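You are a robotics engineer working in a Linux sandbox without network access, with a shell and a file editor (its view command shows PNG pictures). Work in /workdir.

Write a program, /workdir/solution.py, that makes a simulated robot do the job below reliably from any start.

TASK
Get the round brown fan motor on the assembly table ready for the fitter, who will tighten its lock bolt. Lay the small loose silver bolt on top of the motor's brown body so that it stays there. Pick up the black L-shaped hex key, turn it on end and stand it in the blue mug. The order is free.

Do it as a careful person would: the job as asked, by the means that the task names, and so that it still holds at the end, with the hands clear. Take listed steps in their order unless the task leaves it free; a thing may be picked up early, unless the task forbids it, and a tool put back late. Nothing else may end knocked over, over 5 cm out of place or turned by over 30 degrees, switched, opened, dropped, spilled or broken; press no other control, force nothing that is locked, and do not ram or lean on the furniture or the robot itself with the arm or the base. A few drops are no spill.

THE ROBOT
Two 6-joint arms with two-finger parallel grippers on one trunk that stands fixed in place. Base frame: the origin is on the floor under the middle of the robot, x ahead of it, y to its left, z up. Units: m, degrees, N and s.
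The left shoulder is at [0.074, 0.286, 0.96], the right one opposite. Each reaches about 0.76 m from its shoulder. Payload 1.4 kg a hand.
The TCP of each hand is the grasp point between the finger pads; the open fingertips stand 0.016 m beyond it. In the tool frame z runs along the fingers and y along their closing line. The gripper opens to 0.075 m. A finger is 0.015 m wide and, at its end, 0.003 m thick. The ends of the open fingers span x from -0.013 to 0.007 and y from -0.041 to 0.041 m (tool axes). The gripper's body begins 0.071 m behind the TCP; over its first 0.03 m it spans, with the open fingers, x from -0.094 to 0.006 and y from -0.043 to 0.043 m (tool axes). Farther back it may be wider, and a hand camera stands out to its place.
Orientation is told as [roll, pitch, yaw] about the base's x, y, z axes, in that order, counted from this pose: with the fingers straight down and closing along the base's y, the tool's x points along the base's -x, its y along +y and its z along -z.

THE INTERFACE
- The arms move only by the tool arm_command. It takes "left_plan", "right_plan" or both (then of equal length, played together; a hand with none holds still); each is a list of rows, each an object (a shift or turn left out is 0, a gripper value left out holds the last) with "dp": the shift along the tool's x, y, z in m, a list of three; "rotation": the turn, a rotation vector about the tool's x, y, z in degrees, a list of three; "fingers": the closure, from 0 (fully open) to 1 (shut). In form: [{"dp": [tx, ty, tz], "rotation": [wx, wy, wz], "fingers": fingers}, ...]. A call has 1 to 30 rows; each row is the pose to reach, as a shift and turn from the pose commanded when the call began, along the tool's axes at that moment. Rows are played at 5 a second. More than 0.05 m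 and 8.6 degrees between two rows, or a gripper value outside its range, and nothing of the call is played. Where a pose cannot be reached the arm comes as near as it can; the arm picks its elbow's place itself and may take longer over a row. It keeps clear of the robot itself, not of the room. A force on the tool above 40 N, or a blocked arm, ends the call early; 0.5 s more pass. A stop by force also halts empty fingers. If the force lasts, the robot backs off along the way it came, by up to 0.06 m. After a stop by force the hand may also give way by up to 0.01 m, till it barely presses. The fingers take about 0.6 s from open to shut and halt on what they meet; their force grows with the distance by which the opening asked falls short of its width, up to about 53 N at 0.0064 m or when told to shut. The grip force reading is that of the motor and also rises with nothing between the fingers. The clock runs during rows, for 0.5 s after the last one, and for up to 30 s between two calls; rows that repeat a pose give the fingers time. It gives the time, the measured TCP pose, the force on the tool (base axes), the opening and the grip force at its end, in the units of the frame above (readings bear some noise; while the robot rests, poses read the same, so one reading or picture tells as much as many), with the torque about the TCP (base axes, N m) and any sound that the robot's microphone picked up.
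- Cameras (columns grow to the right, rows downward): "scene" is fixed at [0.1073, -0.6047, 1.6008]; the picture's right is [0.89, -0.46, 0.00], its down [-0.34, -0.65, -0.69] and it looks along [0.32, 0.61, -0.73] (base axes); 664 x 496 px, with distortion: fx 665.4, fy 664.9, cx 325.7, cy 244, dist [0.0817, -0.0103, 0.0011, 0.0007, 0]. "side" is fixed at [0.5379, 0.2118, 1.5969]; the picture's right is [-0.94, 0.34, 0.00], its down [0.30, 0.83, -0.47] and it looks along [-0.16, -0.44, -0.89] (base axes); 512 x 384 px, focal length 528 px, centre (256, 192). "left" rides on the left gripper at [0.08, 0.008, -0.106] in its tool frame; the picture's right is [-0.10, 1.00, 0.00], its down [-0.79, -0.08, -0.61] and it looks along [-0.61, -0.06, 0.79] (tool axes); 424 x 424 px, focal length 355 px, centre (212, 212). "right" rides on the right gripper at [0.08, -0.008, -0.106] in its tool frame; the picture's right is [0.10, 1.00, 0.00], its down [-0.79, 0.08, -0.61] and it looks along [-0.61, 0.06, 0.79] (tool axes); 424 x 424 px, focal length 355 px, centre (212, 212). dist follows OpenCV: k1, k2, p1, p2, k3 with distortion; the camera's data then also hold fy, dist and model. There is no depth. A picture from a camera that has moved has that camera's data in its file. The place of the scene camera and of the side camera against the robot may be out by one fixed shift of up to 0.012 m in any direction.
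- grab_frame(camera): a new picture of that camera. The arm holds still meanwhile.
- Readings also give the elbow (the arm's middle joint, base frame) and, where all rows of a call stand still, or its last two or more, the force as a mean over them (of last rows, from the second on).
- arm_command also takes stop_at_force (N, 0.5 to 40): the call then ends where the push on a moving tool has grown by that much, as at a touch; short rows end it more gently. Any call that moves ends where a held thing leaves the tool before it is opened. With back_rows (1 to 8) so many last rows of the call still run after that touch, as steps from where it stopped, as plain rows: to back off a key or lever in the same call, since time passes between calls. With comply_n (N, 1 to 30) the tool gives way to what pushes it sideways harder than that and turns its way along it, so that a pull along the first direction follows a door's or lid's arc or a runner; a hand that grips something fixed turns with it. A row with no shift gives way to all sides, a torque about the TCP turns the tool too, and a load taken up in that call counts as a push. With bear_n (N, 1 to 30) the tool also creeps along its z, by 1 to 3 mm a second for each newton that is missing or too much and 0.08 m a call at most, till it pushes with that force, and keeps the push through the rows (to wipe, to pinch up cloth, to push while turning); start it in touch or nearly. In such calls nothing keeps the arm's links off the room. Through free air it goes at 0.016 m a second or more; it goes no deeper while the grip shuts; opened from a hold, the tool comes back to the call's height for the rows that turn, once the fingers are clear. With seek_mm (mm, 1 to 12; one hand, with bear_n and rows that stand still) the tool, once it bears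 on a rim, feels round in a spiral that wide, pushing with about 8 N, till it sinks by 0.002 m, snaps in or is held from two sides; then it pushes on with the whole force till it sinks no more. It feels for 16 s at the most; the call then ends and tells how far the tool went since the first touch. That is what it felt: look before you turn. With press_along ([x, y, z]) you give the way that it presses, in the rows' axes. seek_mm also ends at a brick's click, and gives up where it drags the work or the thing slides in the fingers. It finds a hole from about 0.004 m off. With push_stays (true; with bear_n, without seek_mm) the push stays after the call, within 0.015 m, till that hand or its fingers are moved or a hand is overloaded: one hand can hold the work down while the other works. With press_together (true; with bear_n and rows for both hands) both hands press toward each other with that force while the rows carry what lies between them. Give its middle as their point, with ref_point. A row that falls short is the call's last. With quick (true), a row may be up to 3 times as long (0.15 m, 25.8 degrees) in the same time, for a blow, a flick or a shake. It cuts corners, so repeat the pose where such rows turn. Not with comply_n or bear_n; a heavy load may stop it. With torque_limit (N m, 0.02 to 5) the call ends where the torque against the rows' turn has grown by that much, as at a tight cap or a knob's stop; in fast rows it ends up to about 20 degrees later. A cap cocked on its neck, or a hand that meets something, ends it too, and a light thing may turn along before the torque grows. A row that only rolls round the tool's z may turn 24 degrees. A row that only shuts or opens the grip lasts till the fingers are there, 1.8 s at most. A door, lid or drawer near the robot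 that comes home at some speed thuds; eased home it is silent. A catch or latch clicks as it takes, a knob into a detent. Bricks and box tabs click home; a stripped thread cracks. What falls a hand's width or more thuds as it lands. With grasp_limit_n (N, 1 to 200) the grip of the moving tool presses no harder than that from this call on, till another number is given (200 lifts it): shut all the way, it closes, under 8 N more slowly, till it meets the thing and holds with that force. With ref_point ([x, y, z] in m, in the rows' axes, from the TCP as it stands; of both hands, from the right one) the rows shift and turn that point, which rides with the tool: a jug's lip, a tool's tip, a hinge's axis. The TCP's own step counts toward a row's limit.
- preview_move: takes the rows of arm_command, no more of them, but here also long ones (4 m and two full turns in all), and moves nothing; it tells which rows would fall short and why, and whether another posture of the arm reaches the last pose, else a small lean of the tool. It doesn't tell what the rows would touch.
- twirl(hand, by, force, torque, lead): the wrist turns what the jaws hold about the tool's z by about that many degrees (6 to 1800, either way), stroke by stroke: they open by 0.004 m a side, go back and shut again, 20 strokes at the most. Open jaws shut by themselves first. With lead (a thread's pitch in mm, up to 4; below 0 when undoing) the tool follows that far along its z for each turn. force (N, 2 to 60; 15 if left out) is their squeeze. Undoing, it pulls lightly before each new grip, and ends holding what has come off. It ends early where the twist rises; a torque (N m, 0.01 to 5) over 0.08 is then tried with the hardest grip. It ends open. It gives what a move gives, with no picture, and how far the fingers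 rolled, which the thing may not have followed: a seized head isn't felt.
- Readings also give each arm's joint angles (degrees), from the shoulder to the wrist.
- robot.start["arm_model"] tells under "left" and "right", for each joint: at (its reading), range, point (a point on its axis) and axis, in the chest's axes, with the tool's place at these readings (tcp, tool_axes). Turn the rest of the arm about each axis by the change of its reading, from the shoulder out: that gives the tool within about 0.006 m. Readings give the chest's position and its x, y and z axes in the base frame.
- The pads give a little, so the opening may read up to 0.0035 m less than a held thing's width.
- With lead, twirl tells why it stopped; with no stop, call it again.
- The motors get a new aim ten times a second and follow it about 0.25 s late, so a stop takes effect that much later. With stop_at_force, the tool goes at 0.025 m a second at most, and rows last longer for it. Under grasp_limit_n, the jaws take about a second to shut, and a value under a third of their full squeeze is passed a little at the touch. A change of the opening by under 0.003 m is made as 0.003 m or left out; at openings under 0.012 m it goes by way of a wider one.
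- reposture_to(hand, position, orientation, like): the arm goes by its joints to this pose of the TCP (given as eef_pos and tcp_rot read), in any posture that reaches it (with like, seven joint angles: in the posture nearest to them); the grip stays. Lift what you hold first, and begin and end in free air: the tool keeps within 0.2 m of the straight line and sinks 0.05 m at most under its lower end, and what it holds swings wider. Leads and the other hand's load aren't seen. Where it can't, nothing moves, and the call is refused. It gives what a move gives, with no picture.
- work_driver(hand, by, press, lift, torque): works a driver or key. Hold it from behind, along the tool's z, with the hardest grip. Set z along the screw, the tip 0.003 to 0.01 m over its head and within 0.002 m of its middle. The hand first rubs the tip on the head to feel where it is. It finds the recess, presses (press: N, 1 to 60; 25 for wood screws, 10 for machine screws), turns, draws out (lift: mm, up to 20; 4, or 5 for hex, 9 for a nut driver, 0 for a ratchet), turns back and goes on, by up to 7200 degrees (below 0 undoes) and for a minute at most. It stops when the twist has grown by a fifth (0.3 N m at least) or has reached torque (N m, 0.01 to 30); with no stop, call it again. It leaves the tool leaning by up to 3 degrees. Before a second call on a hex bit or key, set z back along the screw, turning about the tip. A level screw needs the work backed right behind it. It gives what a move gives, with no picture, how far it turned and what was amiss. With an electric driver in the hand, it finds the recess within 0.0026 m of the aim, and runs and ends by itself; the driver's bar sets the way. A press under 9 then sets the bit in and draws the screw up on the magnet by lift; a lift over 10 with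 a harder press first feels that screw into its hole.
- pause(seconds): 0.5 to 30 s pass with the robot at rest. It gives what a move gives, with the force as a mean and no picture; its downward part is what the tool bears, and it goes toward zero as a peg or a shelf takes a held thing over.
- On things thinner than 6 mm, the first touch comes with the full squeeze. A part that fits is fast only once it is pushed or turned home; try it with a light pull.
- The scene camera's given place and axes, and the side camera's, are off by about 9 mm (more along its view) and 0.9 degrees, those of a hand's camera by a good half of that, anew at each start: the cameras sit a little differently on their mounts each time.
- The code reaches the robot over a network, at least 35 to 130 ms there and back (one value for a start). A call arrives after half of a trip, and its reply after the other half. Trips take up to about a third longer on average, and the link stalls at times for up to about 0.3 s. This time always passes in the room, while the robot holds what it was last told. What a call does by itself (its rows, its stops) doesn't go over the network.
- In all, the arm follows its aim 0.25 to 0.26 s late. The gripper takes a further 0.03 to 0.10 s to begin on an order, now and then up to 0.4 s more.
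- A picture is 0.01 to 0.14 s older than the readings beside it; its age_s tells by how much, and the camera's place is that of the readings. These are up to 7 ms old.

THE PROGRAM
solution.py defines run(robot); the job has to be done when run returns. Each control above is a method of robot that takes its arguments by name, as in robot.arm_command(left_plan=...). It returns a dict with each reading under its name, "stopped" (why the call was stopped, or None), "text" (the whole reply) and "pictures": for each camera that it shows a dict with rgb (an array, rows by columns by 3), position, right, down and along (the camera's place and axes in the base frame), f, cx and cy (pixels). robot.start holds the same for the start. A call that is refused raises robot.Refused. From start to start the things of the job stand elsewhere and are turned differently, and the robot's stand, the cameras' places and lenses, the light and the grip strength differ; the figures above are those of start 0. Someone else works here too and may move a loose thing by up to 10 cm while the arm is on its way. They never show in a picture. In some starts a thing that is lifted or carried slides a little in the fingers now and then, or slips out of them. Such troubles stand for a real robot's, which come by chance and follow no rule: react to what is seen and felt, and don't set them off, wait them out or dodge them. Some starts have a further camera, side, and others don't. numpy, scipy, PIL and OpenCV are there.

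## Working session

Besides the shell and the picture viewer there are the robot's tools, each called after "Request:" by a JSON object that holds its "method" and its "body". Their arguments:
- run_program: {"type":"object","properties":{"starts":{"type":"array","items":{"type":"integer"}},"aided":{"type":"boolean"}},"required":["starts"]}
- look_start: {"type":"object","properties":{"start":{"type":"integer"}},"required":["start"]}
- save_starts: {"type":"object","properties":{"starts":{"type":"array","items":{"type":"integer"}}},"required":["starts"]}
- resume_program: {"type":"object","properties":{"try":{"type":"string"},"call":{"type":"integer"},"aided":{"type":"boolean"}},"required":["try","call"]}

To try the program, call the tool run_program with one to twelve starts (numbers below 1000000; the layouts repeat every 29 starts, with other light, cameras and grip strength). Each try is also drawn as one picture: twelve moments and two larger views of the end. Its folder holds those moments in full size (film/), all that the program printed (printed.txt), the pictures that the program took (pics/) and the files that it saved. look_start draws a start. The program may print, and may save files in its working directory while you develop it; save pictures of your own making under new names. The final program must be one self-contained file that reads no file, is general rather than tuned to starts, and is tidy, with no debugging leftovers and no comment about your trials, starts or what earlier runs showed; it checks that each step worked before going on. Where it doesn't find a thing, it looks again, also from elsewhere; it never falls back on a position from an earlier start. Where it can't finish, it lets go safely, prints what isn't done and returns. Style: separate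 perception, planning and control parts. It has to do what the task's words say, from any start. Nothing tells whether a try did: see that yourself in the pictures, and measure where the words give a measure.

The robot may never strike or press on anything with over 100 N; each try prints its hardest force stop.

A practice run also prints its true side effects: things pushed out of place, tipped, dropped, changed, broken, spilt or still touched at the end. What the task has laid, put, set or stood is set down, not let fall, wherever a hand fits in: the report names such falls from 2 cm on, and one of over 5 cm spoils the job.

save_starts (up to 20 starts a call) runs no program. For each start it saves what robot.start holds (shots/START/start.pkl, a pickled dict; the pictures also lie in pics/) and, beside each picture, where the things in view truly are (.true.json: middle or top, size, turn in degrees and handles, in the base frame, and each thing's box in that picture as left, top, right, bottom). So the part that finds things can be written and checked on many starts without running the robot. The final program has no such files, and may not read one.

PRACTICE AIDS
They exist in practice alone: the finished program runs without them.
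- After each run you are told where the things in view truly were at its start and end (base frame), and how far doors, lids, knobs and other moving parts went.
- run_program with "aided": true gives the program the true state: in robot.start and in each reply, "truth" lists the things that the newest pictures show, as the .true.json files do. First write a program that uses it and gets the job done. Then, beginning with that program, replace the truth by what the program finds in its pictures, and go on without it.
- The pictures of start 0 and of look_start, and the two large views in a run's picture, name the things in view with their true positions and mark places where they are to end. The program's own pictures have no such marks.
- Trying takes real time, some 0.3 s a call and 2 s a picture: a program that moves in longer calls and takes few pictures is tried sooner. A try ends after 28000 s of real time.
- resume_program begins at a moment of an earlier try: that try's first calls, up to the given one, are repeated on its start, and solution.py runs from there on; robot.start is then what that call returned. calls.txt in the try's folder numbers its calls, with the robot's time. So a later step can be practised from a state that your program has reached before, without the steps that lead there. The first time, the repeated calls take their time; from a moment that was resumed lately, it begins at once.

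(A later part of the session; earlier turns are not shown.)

View /workdir/view/a.png

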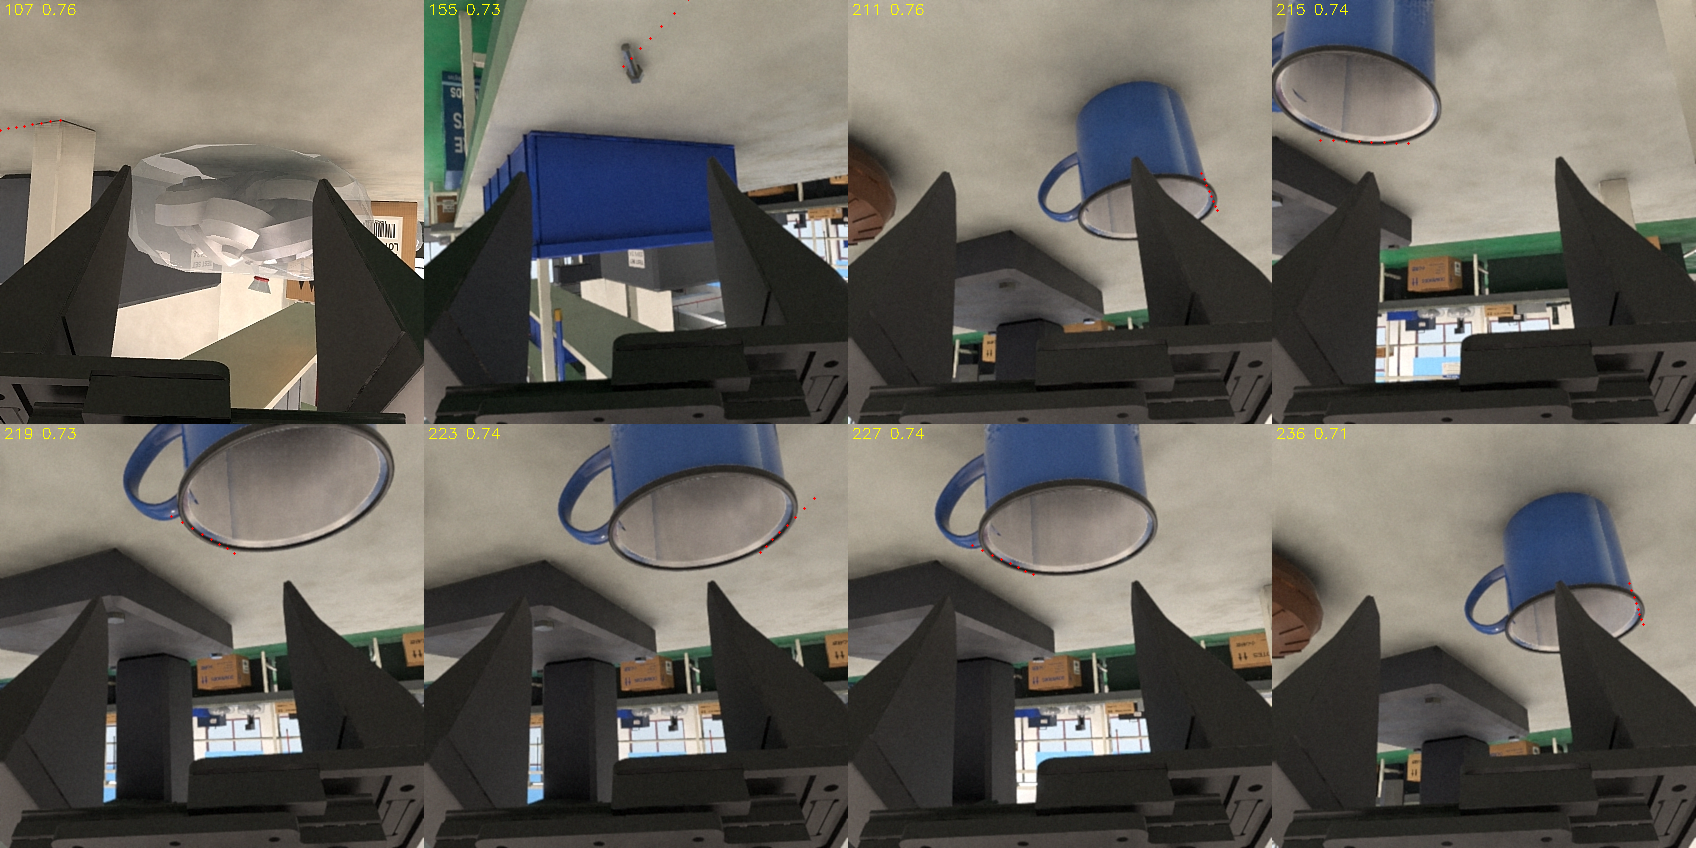

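```bash
cd /workdir && wc -l src/*.py && cat src/00_head.py src/10_geometry.py src/20_perception.py
```

```text
    45 src/00_head.py
   215 src/10_geometry.py
   612 src/20_perception.py
   141 src/30_calibration.py
   369 src/40_planning.py
   139 src/50_control.py
   205 src/55_tracking.py
   260 src/60_job.py
    74 src/dev_tail.py
    47 src/x1_tail.py
    76 src/x2_tail.py
    80 src/x3_tail.py
    70 src/x4_tail.py
    17 src/x5_tail.py
    49 src/xbase.py
  2399 total
"""Lay the loose bolt on the fan motor and stand the hex key in the blue mug.

Parts: geometry, perception, calibration, planning, control and the job itself.
Lengths are in metres and angles in degrees; places are in the base frame.
"""
from contextlib import contextmanager
from copy import copy
from dataclasses import dataclass, field, replace
from typing import Callable

import cv2
import numpy as np
from scipy import ndimage
from scipy.optimize import least_squares
from scipy.spatial import cKDTree
from scipy.spatial.transform import Rotation

# ---------------------------------------------------------------------------
# Dimensions of the things, the table and the hand
# ---------------------------------------------------------------------------
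TABLE_Z = 0.78
WORK_AREA = ((0.22, 0.80), (-0.62, 0.44))       # x and y range that is searched
POST_AREA = ((0.40, 0.80), (0.08, 0.48))

MOTOR_PROFILE = ((0.062, 0.0056), (0.0718, 0.0262), (0.0718, 0.0312),
                 (0.0652, 0.0472), (0.0412, 0.057))  # (radius, height) of the body
MOTOR_RADIUS, MOTOR_HEIGHT, MOTOR_FLAT_RADIUS = 0.073, 0.057, 0.048
SHAFT_RADIUS, SHAFT_HEIGHT = 0.008, 0.115

MUG_PROFILE = ((0.0366, 0.0), (0.0399, 0.004), (0.0402, 0.067))
MUG_RADIUS, MUG_HEIGHT, MUG_FLOOR = 0.043, 0.080, 0.004
RIM_RADIUS, RIM_HEIGHT = 0.0431, 0.0785
MUG_HANDLE_REACH = 0.075

KEY_LONG, KEY_SHORT, KEY_RADIUS = 0.0922, 0.033, 0.0027   # legs from the corner
BOLT_LENGTH, BOLT_HEAD_LENGTH = 0.036, 0.006
BOLT_SHANK_RADIUS, BOLT_HEAD_RADIUS, BOLT_AXIS_HEIGHT = 0.0031, 0.0057, 0.004
POST_SIDE, TOTE_HEIGHT, STORES_HEIGHT = 0.036, 0.145, 0.19
REST_HEIGHT = {"motor": 0.0, "mug": 0.0, "key": KEY_RADIUS, "bolt": BOLT_AXIS_HEIGHT}

FULL_OPENING = 0.075
TIP_Z, TIP_X = 0.016, (-0.004, 0.006)           # end of a finger, tool frame
TIP_HALF_THICKNESS = 0.0017
FINGER_ENDS = np.array([[x, 0.0, TIP_Z] for x in TIP_X])
PAD_CORNERS = np.array([[-0.017, 0.0, 0.0], *FINGER_ENDS, [TIP_X[1], 0.0, -0.010]])
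# ---------------------------------------------------------------------------
# Geometry
# ---------------------------------------------------------------------------
UP = np.array([0.0, 0.0, 1.0])
FINGERS_DOWN = np.diag([-1.0, 1.0, -1.0])


def turn(vector):
    """Rotation matrix of a rotation vector (or of many) given in degrees."""
    vector = np.radians(np.asarray(vector, float))
    half_turns = np.linalg.norm(vector, axis=-1)[..., None, None] / np.pi
    cross = np.cross(np.eye(3), vector[..., None, :])
    return np.eye(3) + np.sinc(half_turns) * cross + np.sinc(half_turns / 2) ** 2 / 2 * cross @ cross


def turned(matrix, vector):
    return np.einsum("...ij,...j->...i", matrix, vector)


def turn_of(matrix):
    """Rotation vector, in degrees, of a rotation matrix."""
    return np.degrees(Rotation.from_matrix(matrix).as_rotvec())


def level(angle):
    """Horizontal unit vector (or vectors) at this angle from the base's x."""
    angle = np.radians(angle)
    return np.stack([np.cos(angle), np.sin(angle), np.zeros_like(angle)], -1)


def bearing(vector):
    return np.degrees(np.arctan2(vector[..., 1], vector[..., 0]))


def wrap(angle):
    return (angle + 180.0) % 360.0 - 180.0


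def gap(a, b):
    """Horizontal distance between two places."""
    return float(np.hypot(a[0] - b[0], a[1] - b[1]))


def tool_axes(yaw, lean):
    """Tool axes with a level closing line; with lean > 0 the fingers point towards yaw."""
    yaw, lean = np.broadcast_arrays(np.asarray(yaw, float), np.radians(lean))
    ahead, sine, cosine = level(yaw), np.sin(lean)[..., None], np.cos(lean)[..., None]
    return np.stack([-cosine * ahead - sine * UP, level(yaw + 90.0), sine * ahead - cosine * UP], -1)


def ring(radius, height, count=48):
    return level(np.arange(count) * 360.0 / count) * radius + UP * height


def combinations(*choices):
    """Flat arrays that together run through every combination of the choices."""
    return [grid.ravel() for grid in np.meshgrid(*choices, indexing="ij")]


@dataclass
class Pose:
    """A place of the TCP with the yaw and lean of the tool, or an array of such poses."""
    point: np.ndarray
    yaw: float
    lean: float

    @property
    def axes(self):
        return tool_axes(self.yaw, self.lean)

    def __getitem__(self, index):
        return Pose(self.point[index], self.yaw[index], self.lean[index])

    def shifted(self, shift):
        return Pose(self.point + shift, self.yaw, self.lean)

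    def raised(self, height):
        return self.shifted(UP * height)

    @staticmethod
    def carrying(tool_point, place, yaw, lean):
        """The pose that brings a point of the tool frame to a place."""
        return Pose(place - turned(tool_axes(yaw, lean), tool_point), yaw, lean)

    @staticmethod
    def along(waypoints, shift, angle):
        """Poses on the straight lines from the first waypoint on, at most this far apart."""
        corners = np.array([np.r_[pose.point, pose.yaw, pose.lean] for pose in waypoints])
        steps = []
        for start, end in zip(corners, corners[1:]):
            count = 1 + int(max(np.linalg.norm((end - start)[:3]) / shift, np.linalg.norm((end - start)[3:]) / angle))
            steps.append(np.linspace(start, end, count + 1)[1:])
        steps = np.concatenate(steps)
        return Pose(steps[:, :3], steps[:, 3], steps[:, 4])


class Camera:
    """A pinhole camera, or an array of them; the columns of axes are right, down and along."""

    def __init__(self, position, axes, focal, centre, distortion=None):
        self.position, self.axes = position, axes
        self.focal, self.centre, self.distortion = focal, centre, distortion

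    @staticmethod
    def of(picture):
        axes = np.column_stack([picture[name] for name in ("right", "down", "along")])
        return Camera(np.array(picture["position"], float), Rotation.from_matrix(axes).as_matrix(),
                      np.array([picture["f"], picture.get("fy", picture["f"])]),
                      np.array([picture["cx"], picture["cy"]]), picture.get("dist"))

    def placed(self, position, axes):
        return Camera(position, axes, self.focal, self.centre, self.distortion)

    def depth(self, points):
        return (points - self.position) @ self.axes[:, 2]

    def project(self, points):
        if self.axes.ndim == 2:
            local = (points - self.position) @ self.axes
        else:
            local = turned(np.swapaxes(self.axes, -1, -2), points - self.position)
        depth = np.maximum(local[..., 2], 1e-4)
        x, y = local[..., 0] / depth, local[..., 1] / depth
        if self.distortion is not None:
            k1, k2, p1, p2, k3 = self.distortion
            r = np.minimum(x * x + y * y, 1.0)
            gain = 1 + r * (k1 + r * (k2 + r * k3))
            x, y = (x * gain + 2 * p1 * x * y + p2 * (r + 2 * x * x),
                    y * gain + 2 * p2 * x * y + p1 * (r + 2 * y * y))
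        return np.stack([x, y], -1) * self.focal + self.centre


@dataclass
class Posture:
    """TCP and tool axes with a point and the direction of each joint's axis, for one pose or many.

    slack is the angle left to the nearest joint limit; it is negative out of reach.
    """
    point: np.ndarray
    axes: np.ndarray
    pivots: np.ndarray
    directions: np.ndarray
    slack: float

    def with_joints_turned(self, angles):
        """TCP and tool axes after each joint has turned on by its angle; there may be many sets of angles."""
        point, axes = self.point, self.axes
        for pivot, rotation in zip(self.pivots[::-1], np.moveaxis(turn(angles[..., None] * self.directions), -3, 0)[::-1]):
            point, axes = pivot + turned(rotation, point - pivot), rotation @ axes
        return point, axes


class Kinematics:
    """An arm with a swing joint, three parallel joints, a tilt and a roll, solved in closed form."""
    JOINTS = [0, 1, 3, 4, 5, 6]
    LEAST_BEND = 15.0

    def __init__(self, start, hand):
        model, chest = start["arm_model"][hand], np.array(start["chest position"])
        readings, ranges, pivots, directions = (np.array(model[name])[self.JOINTS]
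                                                for name in ("at", "range", "point", "axis"))
        tcp, tool = np.array(model["tcp"]), np.array(model["tool_axes"]).T
        wrist = pivots[5] + directions[5] * ((pivots[4] - pivots[5]) @ directions[5])
        self.base, self.wrist = pivots[0] + chest, tool.T @ (wrist - tcp)
        swing = bearing(wrist - pivots[0])
        chain = (np.array([*pivots[1:4], wrist]) - pivots[0]) @ np.column_stack([level(swing), UP])
        self.shoulder, self.links = chain[0], np.linalg.norm(np.diff(chain, axis=0), axis=1)
        angles, _, own_directions = self.solve(tcp + chest, tool)
        signs = np.sign((own_directions * directions).sum(1))
        self.low, self.high = np.sort(angles[:, None] + signs[:, None] * (ranges - readings[:, None])).T
        self.low[2] = max(self.low[2], self.LEAST_BEND)

    def solve(self, points, axes):
        wrist, along = points + axes @ self.wrist - self.base, axes[..., 2]
        swing = bearing(wrist)
        out, side = level(swing), level(swing + 90.0)

        def link(length, dip):
            return length * (np.cos(dip)[..., None] * out - np.sin(dip)[..., None] * UP)

        def dip_of(vector):
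            return np.arctan2(-vector[..., 2], (vector * out).sum(-1))

        upper, fore, last = self.links
        shoulder, hand_dip = self.shoulder[0] * out + self.shoulder[1] * UP, dip_of(along)
        knuckle = wrist - link(last, hand_dip)
        span = np.linalg.norm(knuckle - shoulder, axis=-1)
        bend = np.arccos(np.clip((span ** 2 - upper ** 2 - fore ** 2) / (2 * upper * fore), -1, 1))
        upper_dip = dip_of(knuckle - shoulder) - np.arctan2(fore * np.sin(bend), upper + fore * np.cos(bend))
        sideways = np.einsum("...i,...ij->...j", side, axes)
        angles = np.degrees(np.stack([np.radians(swing), upper_dip, bend, hand_dip - upper_dip - bend,
                                      np.arcsin(np.clip(sideways[..., 2], -1, 1)),
                                      np.arctan2(sideways[..., 0], sideways[..., 1])], -1))
        pivots = np.stack([0 * wrist, shoulder, shoulder + link(upper, upper_dip), knuckle, wrist, wrist], -2)
        directions = np.stack([0 * side + UP, side, side, side, np.cross(link(1.0, hand_dip), side), along], -2)
        return angles, pivots + self.base, directions

    def facing(self, place):
        """Direction of a place as seen from the arm's base."""
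        return bearing(place - self.base)

    def unwound(self, yaw, place):
        """The yaw, by whole turns, nearest to the direction in which the arm reaches."""
        return self.facing(place) + wrap(yaw - self.facing(place))

    def posture(self, points, axes):
        angles, pivots, directions = self.solve(points, axes)
        return Posture(points, axes, pivots, directions, np.minimum(angles - self.low, self.high - angles).min(-1))

    def offset(self, angles, shift):
        """The arm whose joints truly stand this much beyond their readings, and whose base is shifted so."""
        other = copy(self)
        other.base, other.low, other.high = self.base + shift, self.low + angles, self.high + angles
        other.low[2] = max(other.low[2], self.LEAST_BEND)
        return other
# ---------------------------------------------------------------------------
# Perception
# ---------------------------------------------------------------------------
@dataclass
class Thing:
    """Something seen in a picture.

    place is the foot of the motor's or mug's axis, the corner of the key or the
    middle of the bolt. heading points along the key's long leg, the bolt's shank
    or the mug's handle; side tells on which side the key's short leg lies. marks
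    are points of the thing's own frame with their pixels. Where the thing's size and
    shape tell it, distance is that of the first mark from the camera, and upright is
    the thing's axis in the camera's frame with the doubt about it in degrees.
    """
    name: str
    place: np.ndarray
    heading: float = None
    side: int = 1
    score: float = 0.0
    marks: list = field(default_factory=list)
    distance: float = None
    upright: tuple = None


def middle_of(thing):
    return thing.place + KEY_LONG / 2 * level(thing.heading) if thing.name == "key" else thing.place


def points_of(thing):
    """Points along the lying key, from the corner to the tip and then along the short leg, or along the bolt."""
    if thing.name == "bolt":
        along, across = np.linspace(-0.013, 0.013, 3), np.zeros(3)
    else:
        along, across = np.r_[np.linspace(0.0, KEY_LONG, 6), 0, 0], np.r_[np.zeros(6), 0.5, 1] * KEY_SHORT * thing.side
    heading = np.asarray(thing.heading)[..., None]
    return thing.place[..., None, :] + along[:, None] * level(heading) + across[:, None] * level(heading + 90.0)


def seen_anew(thing, old, new):
    """Where a thing is if the camera that saw it was truly the new one."""
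    height = thing.marks[0][0] if thing.distance else np.zeros(3)
    ends = thing.place + height + [np.zeros(3), 0.03 * level(thing.heading or 0.0)]
    rays = (ends - old.position) @ old.axes @ new.axes.T
    if thing.distance:
        return replace(thing, place=new.position + rays[0] - height)
    ends = new.position + rays * (thing.place[2] - new.position[2]) / rays[:, 2:]
    return replace(thing, place=ends[0], heading=bearing(ends[1] - ends[0]))


class View:
    """A colour-balanced picture with its camera and the pixels that the hand leaves free."""

    def __init__(self, rgb, camera, hidden=None):
        self.camera = camera
        self.free = np.ones(rgb.shape[:2], np.float32)
        if hidden is not None:
            self.free[hidden] = 0.0
        colour = rgb.astype(np.float32)
        top, bottom = colour.max(2), colour.min(2)
        grey = (top - bottom < 0.3 * top) & (top > 55) & (top < 245) & (self.free > 0)
        if grey.sum() > 500:
            tint = np.median(colour[grey] / colour[grey].mean(1, keepdims=True), axis=0)
            colour /= tint
        self.colour = colour
        self.light = colour.max(2)
        smooth = cv2.GaussianBlur(colour, (0, 0), 0.8)
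        red, green, blue = smooth.transpose(2, 0, 1)
        self.redness = (red - green) / (red + green + 10)
        self.blueness = (blue - np.maximum(red, green)) / (blue + red + 10)
        self.tinted = (smooth.max(2) - smooth.min(2)) / (smooth.max(2) + 10)

    def turned_about(self, point, rotation):
        """The same picture with its camera swung round a point."""
< truncated lines 351-637 >
... seen at a slant
    plan = PlanView(view, corner, [(-0.022, length + 0.022), (-0.0063 - half_width, 0.0063 + half_width)], 0.0004, heading)
    light = plan.of(view.light)
    flank = np.minimum(light[:, :4].mean(1), light[:, -4:].mean(1))
    dark = np.clip((0.75 - light / (flank[:, None] + 1)) / 0.25, 0, 1)
    width = dark.sum(1) * plan.step
    clear = plan.free.all(1) & (flank > 0.6 * np.percentile(flank, 80))
    solid = clear & (width > 0.003) & (width < 0.0056 + 2 * half_width)
    within, beyond = (plan.first > 0.009) & (plan.first < length - 0.006), np.abs(plan.first - length / 2) > length / 2 + 0.011
    used, amiss = solid & within, (solid & beyond) | (clear & within & (width < 0.0005))
    if used.sum() < 12 or amiss.sum() * plan.step > 0.008:
        return None
    middle = (dark @ plan.second) / (dark.sum(1) + 1e-9)
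    for _ in range(3):
        slant, offset = np.polyfit(plan.first[used], middle[used], 1)
        misses = np.abs(middle - slant * plan.first - offset)
        used &= misses < max(0.0004, 2.5 * np.median(misses[used]))
    point, heading = corner + offset * level(heading + 90.0), heading + np.degrees(np.arctan(slant))
    last = np.flatnonzero(used | (solid & (misses < 0.002))).max()
    if last + 12 >= len(width) or not clear[last - 5:last + 12].all() or width[last + 6:last + 12].max() > 0.001:
        return point, heading, None
    reach = plan.first[last - 5] + plan.step * (np.minimum(width[last - 5:last + 12] / np.median(width[used]), 1).sum() - 0.5)
    sight = point + reach * level(heading) - view.camera.position
    reach -= 0.6 * KEY_RADIUS * abs(sight @ level(heading) / sight[2])
    return point, heading, point + reach * level(heading)


def follow_key(view, key):
    """The key near where it was, from its long leg and from those of its ends that are in sight."""
    for _ in range(2):
        long_leg = trace_leg(view, key.place, key.heading, KEY_LONG)
        if long_leg is None:
            return None
        point, heading, tip = long_leg
        short_leg = trace_leg(view, key.place, heading + 90.0 * key.side, KEY_SHORT)
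        marks = []
        if short_leg:
            middle = short_leg[0] + 0.018 * level(short_leg[1])
            corner = point + ((middle - point) @ level(heading)) * level(heading)
            marks.append((np.zeros(3), view.camera.project(corner)))
        else:
            corner = point if tip is None else tip - KEY_LONG * level(heading)
        if tip is not None and abs(gap(tip, corner) / KEY_LONG - 1) < 0.12:
            marks.append((np.array([KEY_LONG, 0.0, 0.0]), view.camera.project(tip)))
        key = replace(key, place=corner, heading=wrap(heading), marks=marks)
    return key


# --- bolt ------------------------------------------------------------------
def contrast_map(view, plan):
    """How much each cell differs in brightness from its wider surroundings."""
    light = plan.of(view.colour).mean(2)
    usual = cv2.medianBlur(np.clip(light, 0, 255).astype(np.uint8), plan.cells(0.03)).astype(np.float32)
    return np.abs(light - usual) / (usual + 10)


def find_bolt(view, near=None, search=0.15):
    """The bolt lying on the table: a short, colourless bar of shine and shade from which no edge runs on."""
    plan = search_area(view, BOLT_AXIS_HEIGHT, 0.0015, near, search)
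    contrast = cv2.blur(contrast_map(view, plan), (3, 3)) * plan.free
    metal = np.clip((contrast - 0.04) / 0.14, 0, 1) * (plan.of(view.tinted) < 0.22)
    table = np.where(plan.free, table_like(view, plan) * np.clip((0.27 - contrast) / 0.2, 0, 1), 0.7)
    anchors = np.argwhere((cv2.blur(metal, (plan.cells(0.012),) * 2) > 0.2) & in_work_area(plan.points)
                          & (cv2.blur(table, (plan.cells(0.06),) * 2) > 0.45))
    if len(anchors) == 0:
        return None
    anchors = anchors[::1 + len(anchors) // 5000]
    angles, along = np.arange(0.0, 180.0, 10.0), np.linspace(-0.015, 0.015, 7)
    bar = plan.lookup(metal, anchors[:, None, None] + pattern(along[:, None], [-0.0015, 0.0015], angles, plan.step))
    bar = 0.6 * bar.mean(2) + 0.4 * np.sort(bar, axis=2)[..., :5].mean(2)
    angles, bar = angles[bar.argmax(1)], bar.max(1)

    def values(image, along, across):
        return plan.lookup(image, anchors[:, None] + pattern(along, across, angles, plan.step))

    light = plan.of(view.light)
    in_sight = ndimage.minimum_filter(plan.free, 5)
    edges = ndimage.gaussian_gradient_magnitude(np.log(light + 10), 1.0) * in_sight
    fence = ring(1.0, 0.0, 80)[:, :2].T * [[0.031], [0.019]]
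    running_on = values(edges, *fence).max(1) / (values(cv2.dilate(edges, np.ones((5, 5))), along, 0).mean(1) + 1e-6)
    black = values(light < 0.42 * np.median(light[table > 0.45]), along, 0).mean(1)
    alone = values(table, *fence).mean(1) ** 3 * np.clip((0.55 - running_on) / 0.3, 0, 1)
    scores = bar * alone * (1 - 0.6 * black) * np.where(values(in_sight, *fence).all(1), 1.0, 0.55)
    best = int(np.argmax(scores))
    if scores[best] < 0.25:
        return None
    return refine_bolt(view, Thing("bolt", plan.points[tuple(anchors[best])], angles[best], score=float(scores[best])))[0]


def bolt_outline(camera, place, heading):
    """Points on the outline of a lying bolt, with their outward normals in the picture."""
    circle = ring(1.0, 0.0, 12)[:, [2, 0, 1]]
    axes = turn([0, 0, heading]) @ turn([0, 4.0, 0])
    neck = BOLT_HEAD_LENGTH - BOLT_LENGTH / 2
    parts = []
    for ends, radius, count in (((-BOLT_LENGTH / 2, neck), BOLT_HEAD_RADIUS, 26),
                                ((neck, BOLT_LENGTH / 2), BOLT_SHANK_RADIUS, 44)):
        body = np.concatenate([circle * radius + [end, 0, 0] for end in ends]) @ axes.T + place
        parts.append((*outline_of(camera, body, count), cv2.convexHull(camera.project(body).astype(np.float32))))
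    points, normals = [], []
    for (own, normal, _), (_, _, other) in zip(parts, parts[::-1]):
        outside = [cv2.pointPolygonTest(other, tuple(map(float, pixel)), False) < 0 for pixel in camera.project(own)]
        points.append(own[outside])
        normals.append(normal[outside])
    return np.concatenate(points), np.concatenate(normals)


def refine_bolt(view, bolt):
    """Shift, turn and scale the bolt's outline onto the outermost sharp edges; its shadow has only soft ones.

    Gives the bolt and how well the outline fits (0 to 1).
    """
    light = np.log(cv2.GaussianBlur(view.colour.mean(2), (0, 0), 0.8) + 10)
    slopes = [cv2.Sobel(light, cv2.CV_32F, *order, scale=0.125) for order in ((1, 0), (0, 1))]
    slopes = [(slope - cv2.GaussianBlur(slope, (0, 0), 2.0)) * view.free for slope in slopes]
    beyond = max(0.002 / view.pixel_size(bolt.place), 4.0)

    def sharpness(pixels, normals):
        across = sum(view.at_pixels(slope, pixels) * normals[:, k] for k, slope in enumerate(slopes))
        return np.tanh(np.abs(across) / 0.025)

    def best_near(place, heading, scale, steps, swing, growth):
        shifts = np.column_stack(combinations(steps, steps, [0.0]))
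        best = (-1.0,)
        for angle in heading + swing:
            points, normals = bolt_outline(view.camera, place, angle)
            axis = np.diff(view.camera.project(place + [np.zeros(3), 0.01 * level(angle)]), axis=0)[0]
            weights = 1 + 2 * (normals @ axis) ** 2 / (axis @ axis)      # its ends are few points
            for size in scale * growth:
                pixels = view.camera.project(place + size * (points - place) + shifts[:, None])
                fits = (sharpness(pixels, normals) - sharpness(pixels + beyond * normals, normals)) @ weights / weights.sum()
                best = max(best, (fits.max(), tuple(place + shifts[np.argmax(fits)]), angle, size))
        return best

    rough = [best_near(bolt.place, bolt.heading + flip, 1.0, np.linspace(-0.005, 0.005, 15), np.linspace(-24.0, 24.0, 15),
                       np.array([0.95, 1.0, 1.05])) for flip in (0.0, 180.0)]
    fit, place, heading, _ = max(best_near(np.array(place), heading, size, np.linspace(-0.0009, 0.0009, 7),
                                           np.linspace(-2.0, 2.0, 5), np.array([0.975, 1.0, 1.025]))
                                 for _, place, heading, size in rough)
    place = np.array(place)
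    return replace(bolt, place=place, heading=wrap(heading), marks=[(np.zeros(3), view.camera.project(place))]), fit


# --- furniture -------------------------------------------------------------
def post_evidence(view, feet):
    """For each place, how much the view shows a pale bar with two upright edges standing there."""
    sight = (feet - view.camera.position) * [1, 1, 0]
    sight /= np.linalg.norm(sight, axis=1, keepdims=True)
    across = np.cross(UP, sight)
    half_width = POST_SIDE / 2 * np.abs(across).sum(1, keepdims=True)
    light = np.log(cv2.GaussianBlur(view.colour.mean(2), (0, 0), 0.8) + 10)
    slope = np.dstack([cv2.Sobel(light, cv2.CV_32F, *order, scale=0.125) * view.free for order in ((1, 0), (0, 1))])
    pale = ((view.tinted < 0.25) & (view.light > 0.5 * np.percentile(view.light, 70))).astype(np.float32)

    def at(image, points):
        pixels = np.clip(view.camera.project(points), -1e4, 1e4).astype(np.float32)
        return cv2.remap(image, pixels, None, cv2.INTER_LINEAR)

    def bar(heights):
        """How well both edges show at these heights, how pale it is between them, and how much is in sight."""
        axis = feet + heights[:, None, None] * UP
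        upward = view.camera.project(axis + 0.01 * UP) - view.camera.project(axis)
        normal = upward[..., ::-1] * [1, -1] / (np.linalg.norm(upward, axis=-1, keepdims=True) + 1e-9)
        seen, sides = at(view.free, axis), []
        for side in (-1, 1):
            steep = np.max([np.abs((at(slope, axis + side * across * (half_width + play)) * normal).sum(-1))
                            for play in np.linspace(-0.003, 0.003, 5)], axis=0)
            sides.append((np.clip((steep - 0.008) / 0.025, 0, 1) * seen).sum(0) / (seen.sum(0) + 0.3))
        return np.minimum(*sides), (at(pale, axis) * seen).sum(0) / (seen.sum(0) + 1e-9), seen.mean(0)

    low, low_pale, low_seen = bar(np.linspace(0.008, 0.05, 5))
    high, high_pale, high_seen = bar(np.linspace(0.06, 0.26, 11))
    below = bar(np.linspace(-0.06, -0.025, 4))[0]
    return 0.6 * high * high_pale * np.minimum(high_seen / 0.3, 1) + 0.4 * low * low_pale * low_seen * (1 - below)


def find_post(views):
    """The shelf's post, where the evidence of all views meets."""
    feet = np.column_stack(combinations(*(np.arange(low, high, 0.004) for low, high in POST_AREA), [TABLE_Z]))
    scores = sum((post_evidence(view, feet) for view in views), np.zeros(len(feet)))
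    best = int(np.argmax(scores))
    return Thing("post", feet[best], score=float(scores[best])) if scores[best] > 0.6 else None


def find_bare_table(view):
    """Cells in the middle of a stretch of bare table."""
    plan = search_area(view, 0.0, 0.005, None, None)
    return plan.points[cv2.blur(table_like(view, plan).astype(np.float32), (plan.cells(0.06),) * 2) > 0.85]


def find_tote(view, mug):
    """Cells of the table under the big blue tote: blue is seen both at their foot and at the tote's height."""
    blue = cv2.morphologyEx((view.blueness > 0.15).astype(np.float32), cv2.MORPH_CLOSE, np.ones((5, 5))) * view.free
    foot, top = (search_area(view, height, 0.015, None, None) for height in (0.02, TOTE_HEIGHT - 0.02))
    cells = foot.points[(foot.of(blue) > 0.5) & (top.of(blue) > 0.5) & foot.free & top.free]
    return cells if mug is None else cells[np.linalg.norm((cells - mug.place)[:, :2], axis=1) > 0.13]


def follow(view, thing):
    """The thing as a close view shows it, if it is still about where it was."""
    if thing.name == "key":
        return follow_key(view, thing)
    if thing.name == "bolt":
        seen, fit = refine_bolt(view, thing)
        return seen if fit > 0.25 else None
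    seen = fit_round_thing(view, thing.name, thing.place)
    return seen if seen and seen.score > 0.25 and gap(seen.place, thing.place) < 0.02 else None


FINDERS = {"motor": find_motor, "mug": find_mug, "key": find_key, "bolt": find_bolt}
LEAST_SCORE = {"motor": 0.4, "mug": 0.4, "key": 0.7, "bolt": 0.5}      # where the thing is expected
SURE_SCORE = {"motor": 0.55, "mug": 0.5, "key": 0.8, "bolt": 0.65}        # anywhere on the table


# --- results ---------------------------------------------------------------
def bolt_on_motor(view, motor):
    """How clearly a thin colourless bar of the bolt's length lies on the paint of the motor's top (0 to 1)."""
    plan = PlanView(view, motor.place + UP * (MOTOR_HEIGHT + BOLT_AXIS_HEIGHT), [(-0.07, 0.07)] * 2, 0.001)
    redness = plan.of(view.redness)
    paint = np.maximum(cv2.morphologyEx(redness, cv2.MORPH_CLOSE, plan.disc(0.021)), 0.04)
    body, shaft = silhouette(view, motor_body(motor.place, 0.006)), silhouette(view, motor_shaft(motor.place, 0.003))
    bare = np.clip((0.6 - redness / paint) / 0.3, 0, 1) * plan.of(body * (1 - shaft)) * plan.free
    anchors = np.argwhere((bare > 0.2) & (np.hypot(plan.first[:, None], plan.second) < MOTOR_FLAT_RADIUS))
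    if len(anchors) == 0:
        return 0.0
    bar = pattern(np.linspace(-0.016, 0.016, 17)[:, None], [-0.001, 0.001], np.arange(0.0, 180.0, 6.0), plan.step)
    return float(plan.lookup(bare, anchors[:, None, None] + bar).mean(2).max())


def behind_mug_wall(view, ends):
    """Whether the mug's blue wall hides a bar with these ends, wherever it is below the rim."""
    bar = np.linspace(*ends, 60)
    bar = bar[bar[:, 2] < TABLE_Z + MUG_HEIGHT - 0.012]
    strips = bar + np.array([-0.010, 0.0, 0.010])[:, None, None] * view.camera.axes[:, 0]
    free = view.at(view.free, strips)
    blue = (view.at(view.colour[..., 2] - view.colour[..., 0], strips) > 20) * free      # true of its gloss as well
    return bool((blue.sum(1) > 0.5 * free.sum(1)).all())


def key_in_mug(view, mug):
    """How clearly a thin dark line runs down from the rim into the mug's pale inside (0 to 1)."""
    tops, feet = ring(RIM_RADIUS - 0.005, RIM_HEIGHT - 0.002, 120), np.r_[np.zeros((1, 3)), ring(0.02, 0.0, 8)]
    shares = np.linspace(0.0, 0.5, 20)[:, None, None, None]
    lines = mug.place + tops[:, None] + shares * (feet + UP * MUG_FLOOR - tops[:, None])
    sight = view.camera.position - lines
    at_mouth = lines + sight * (mug.place[2] + MUG_HEIGHT - lines[..., 2:]) / sight[..., 2:]
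    shown = view.at(view.free, lines) * (np.linalg.norm((at_mouth - mug.place)[..., :2], axis=-1) < RIM_RADIUS - 0.007)
    across = np.cross(lines[-1] - lines[0], sight[0])
    across /= np.linalg.norm(across, axis=-1, keepdims=True)
    light = np.log(cv2.GaussianBlur(view.colour[..., 0], (0, 0), 0.8) + 10)
    flanks = np.minimum(view.at(light, lines - 0.005 * across), view.at(light, lines + 0.005 * across))
    dark = np.clip((flanks - view.at(light, lines) - 0.15) / 0.4, 0, 1)
    return float(((dark * shown).sum(0) / np.maximum(shown.sum(0), 8)).max())
```

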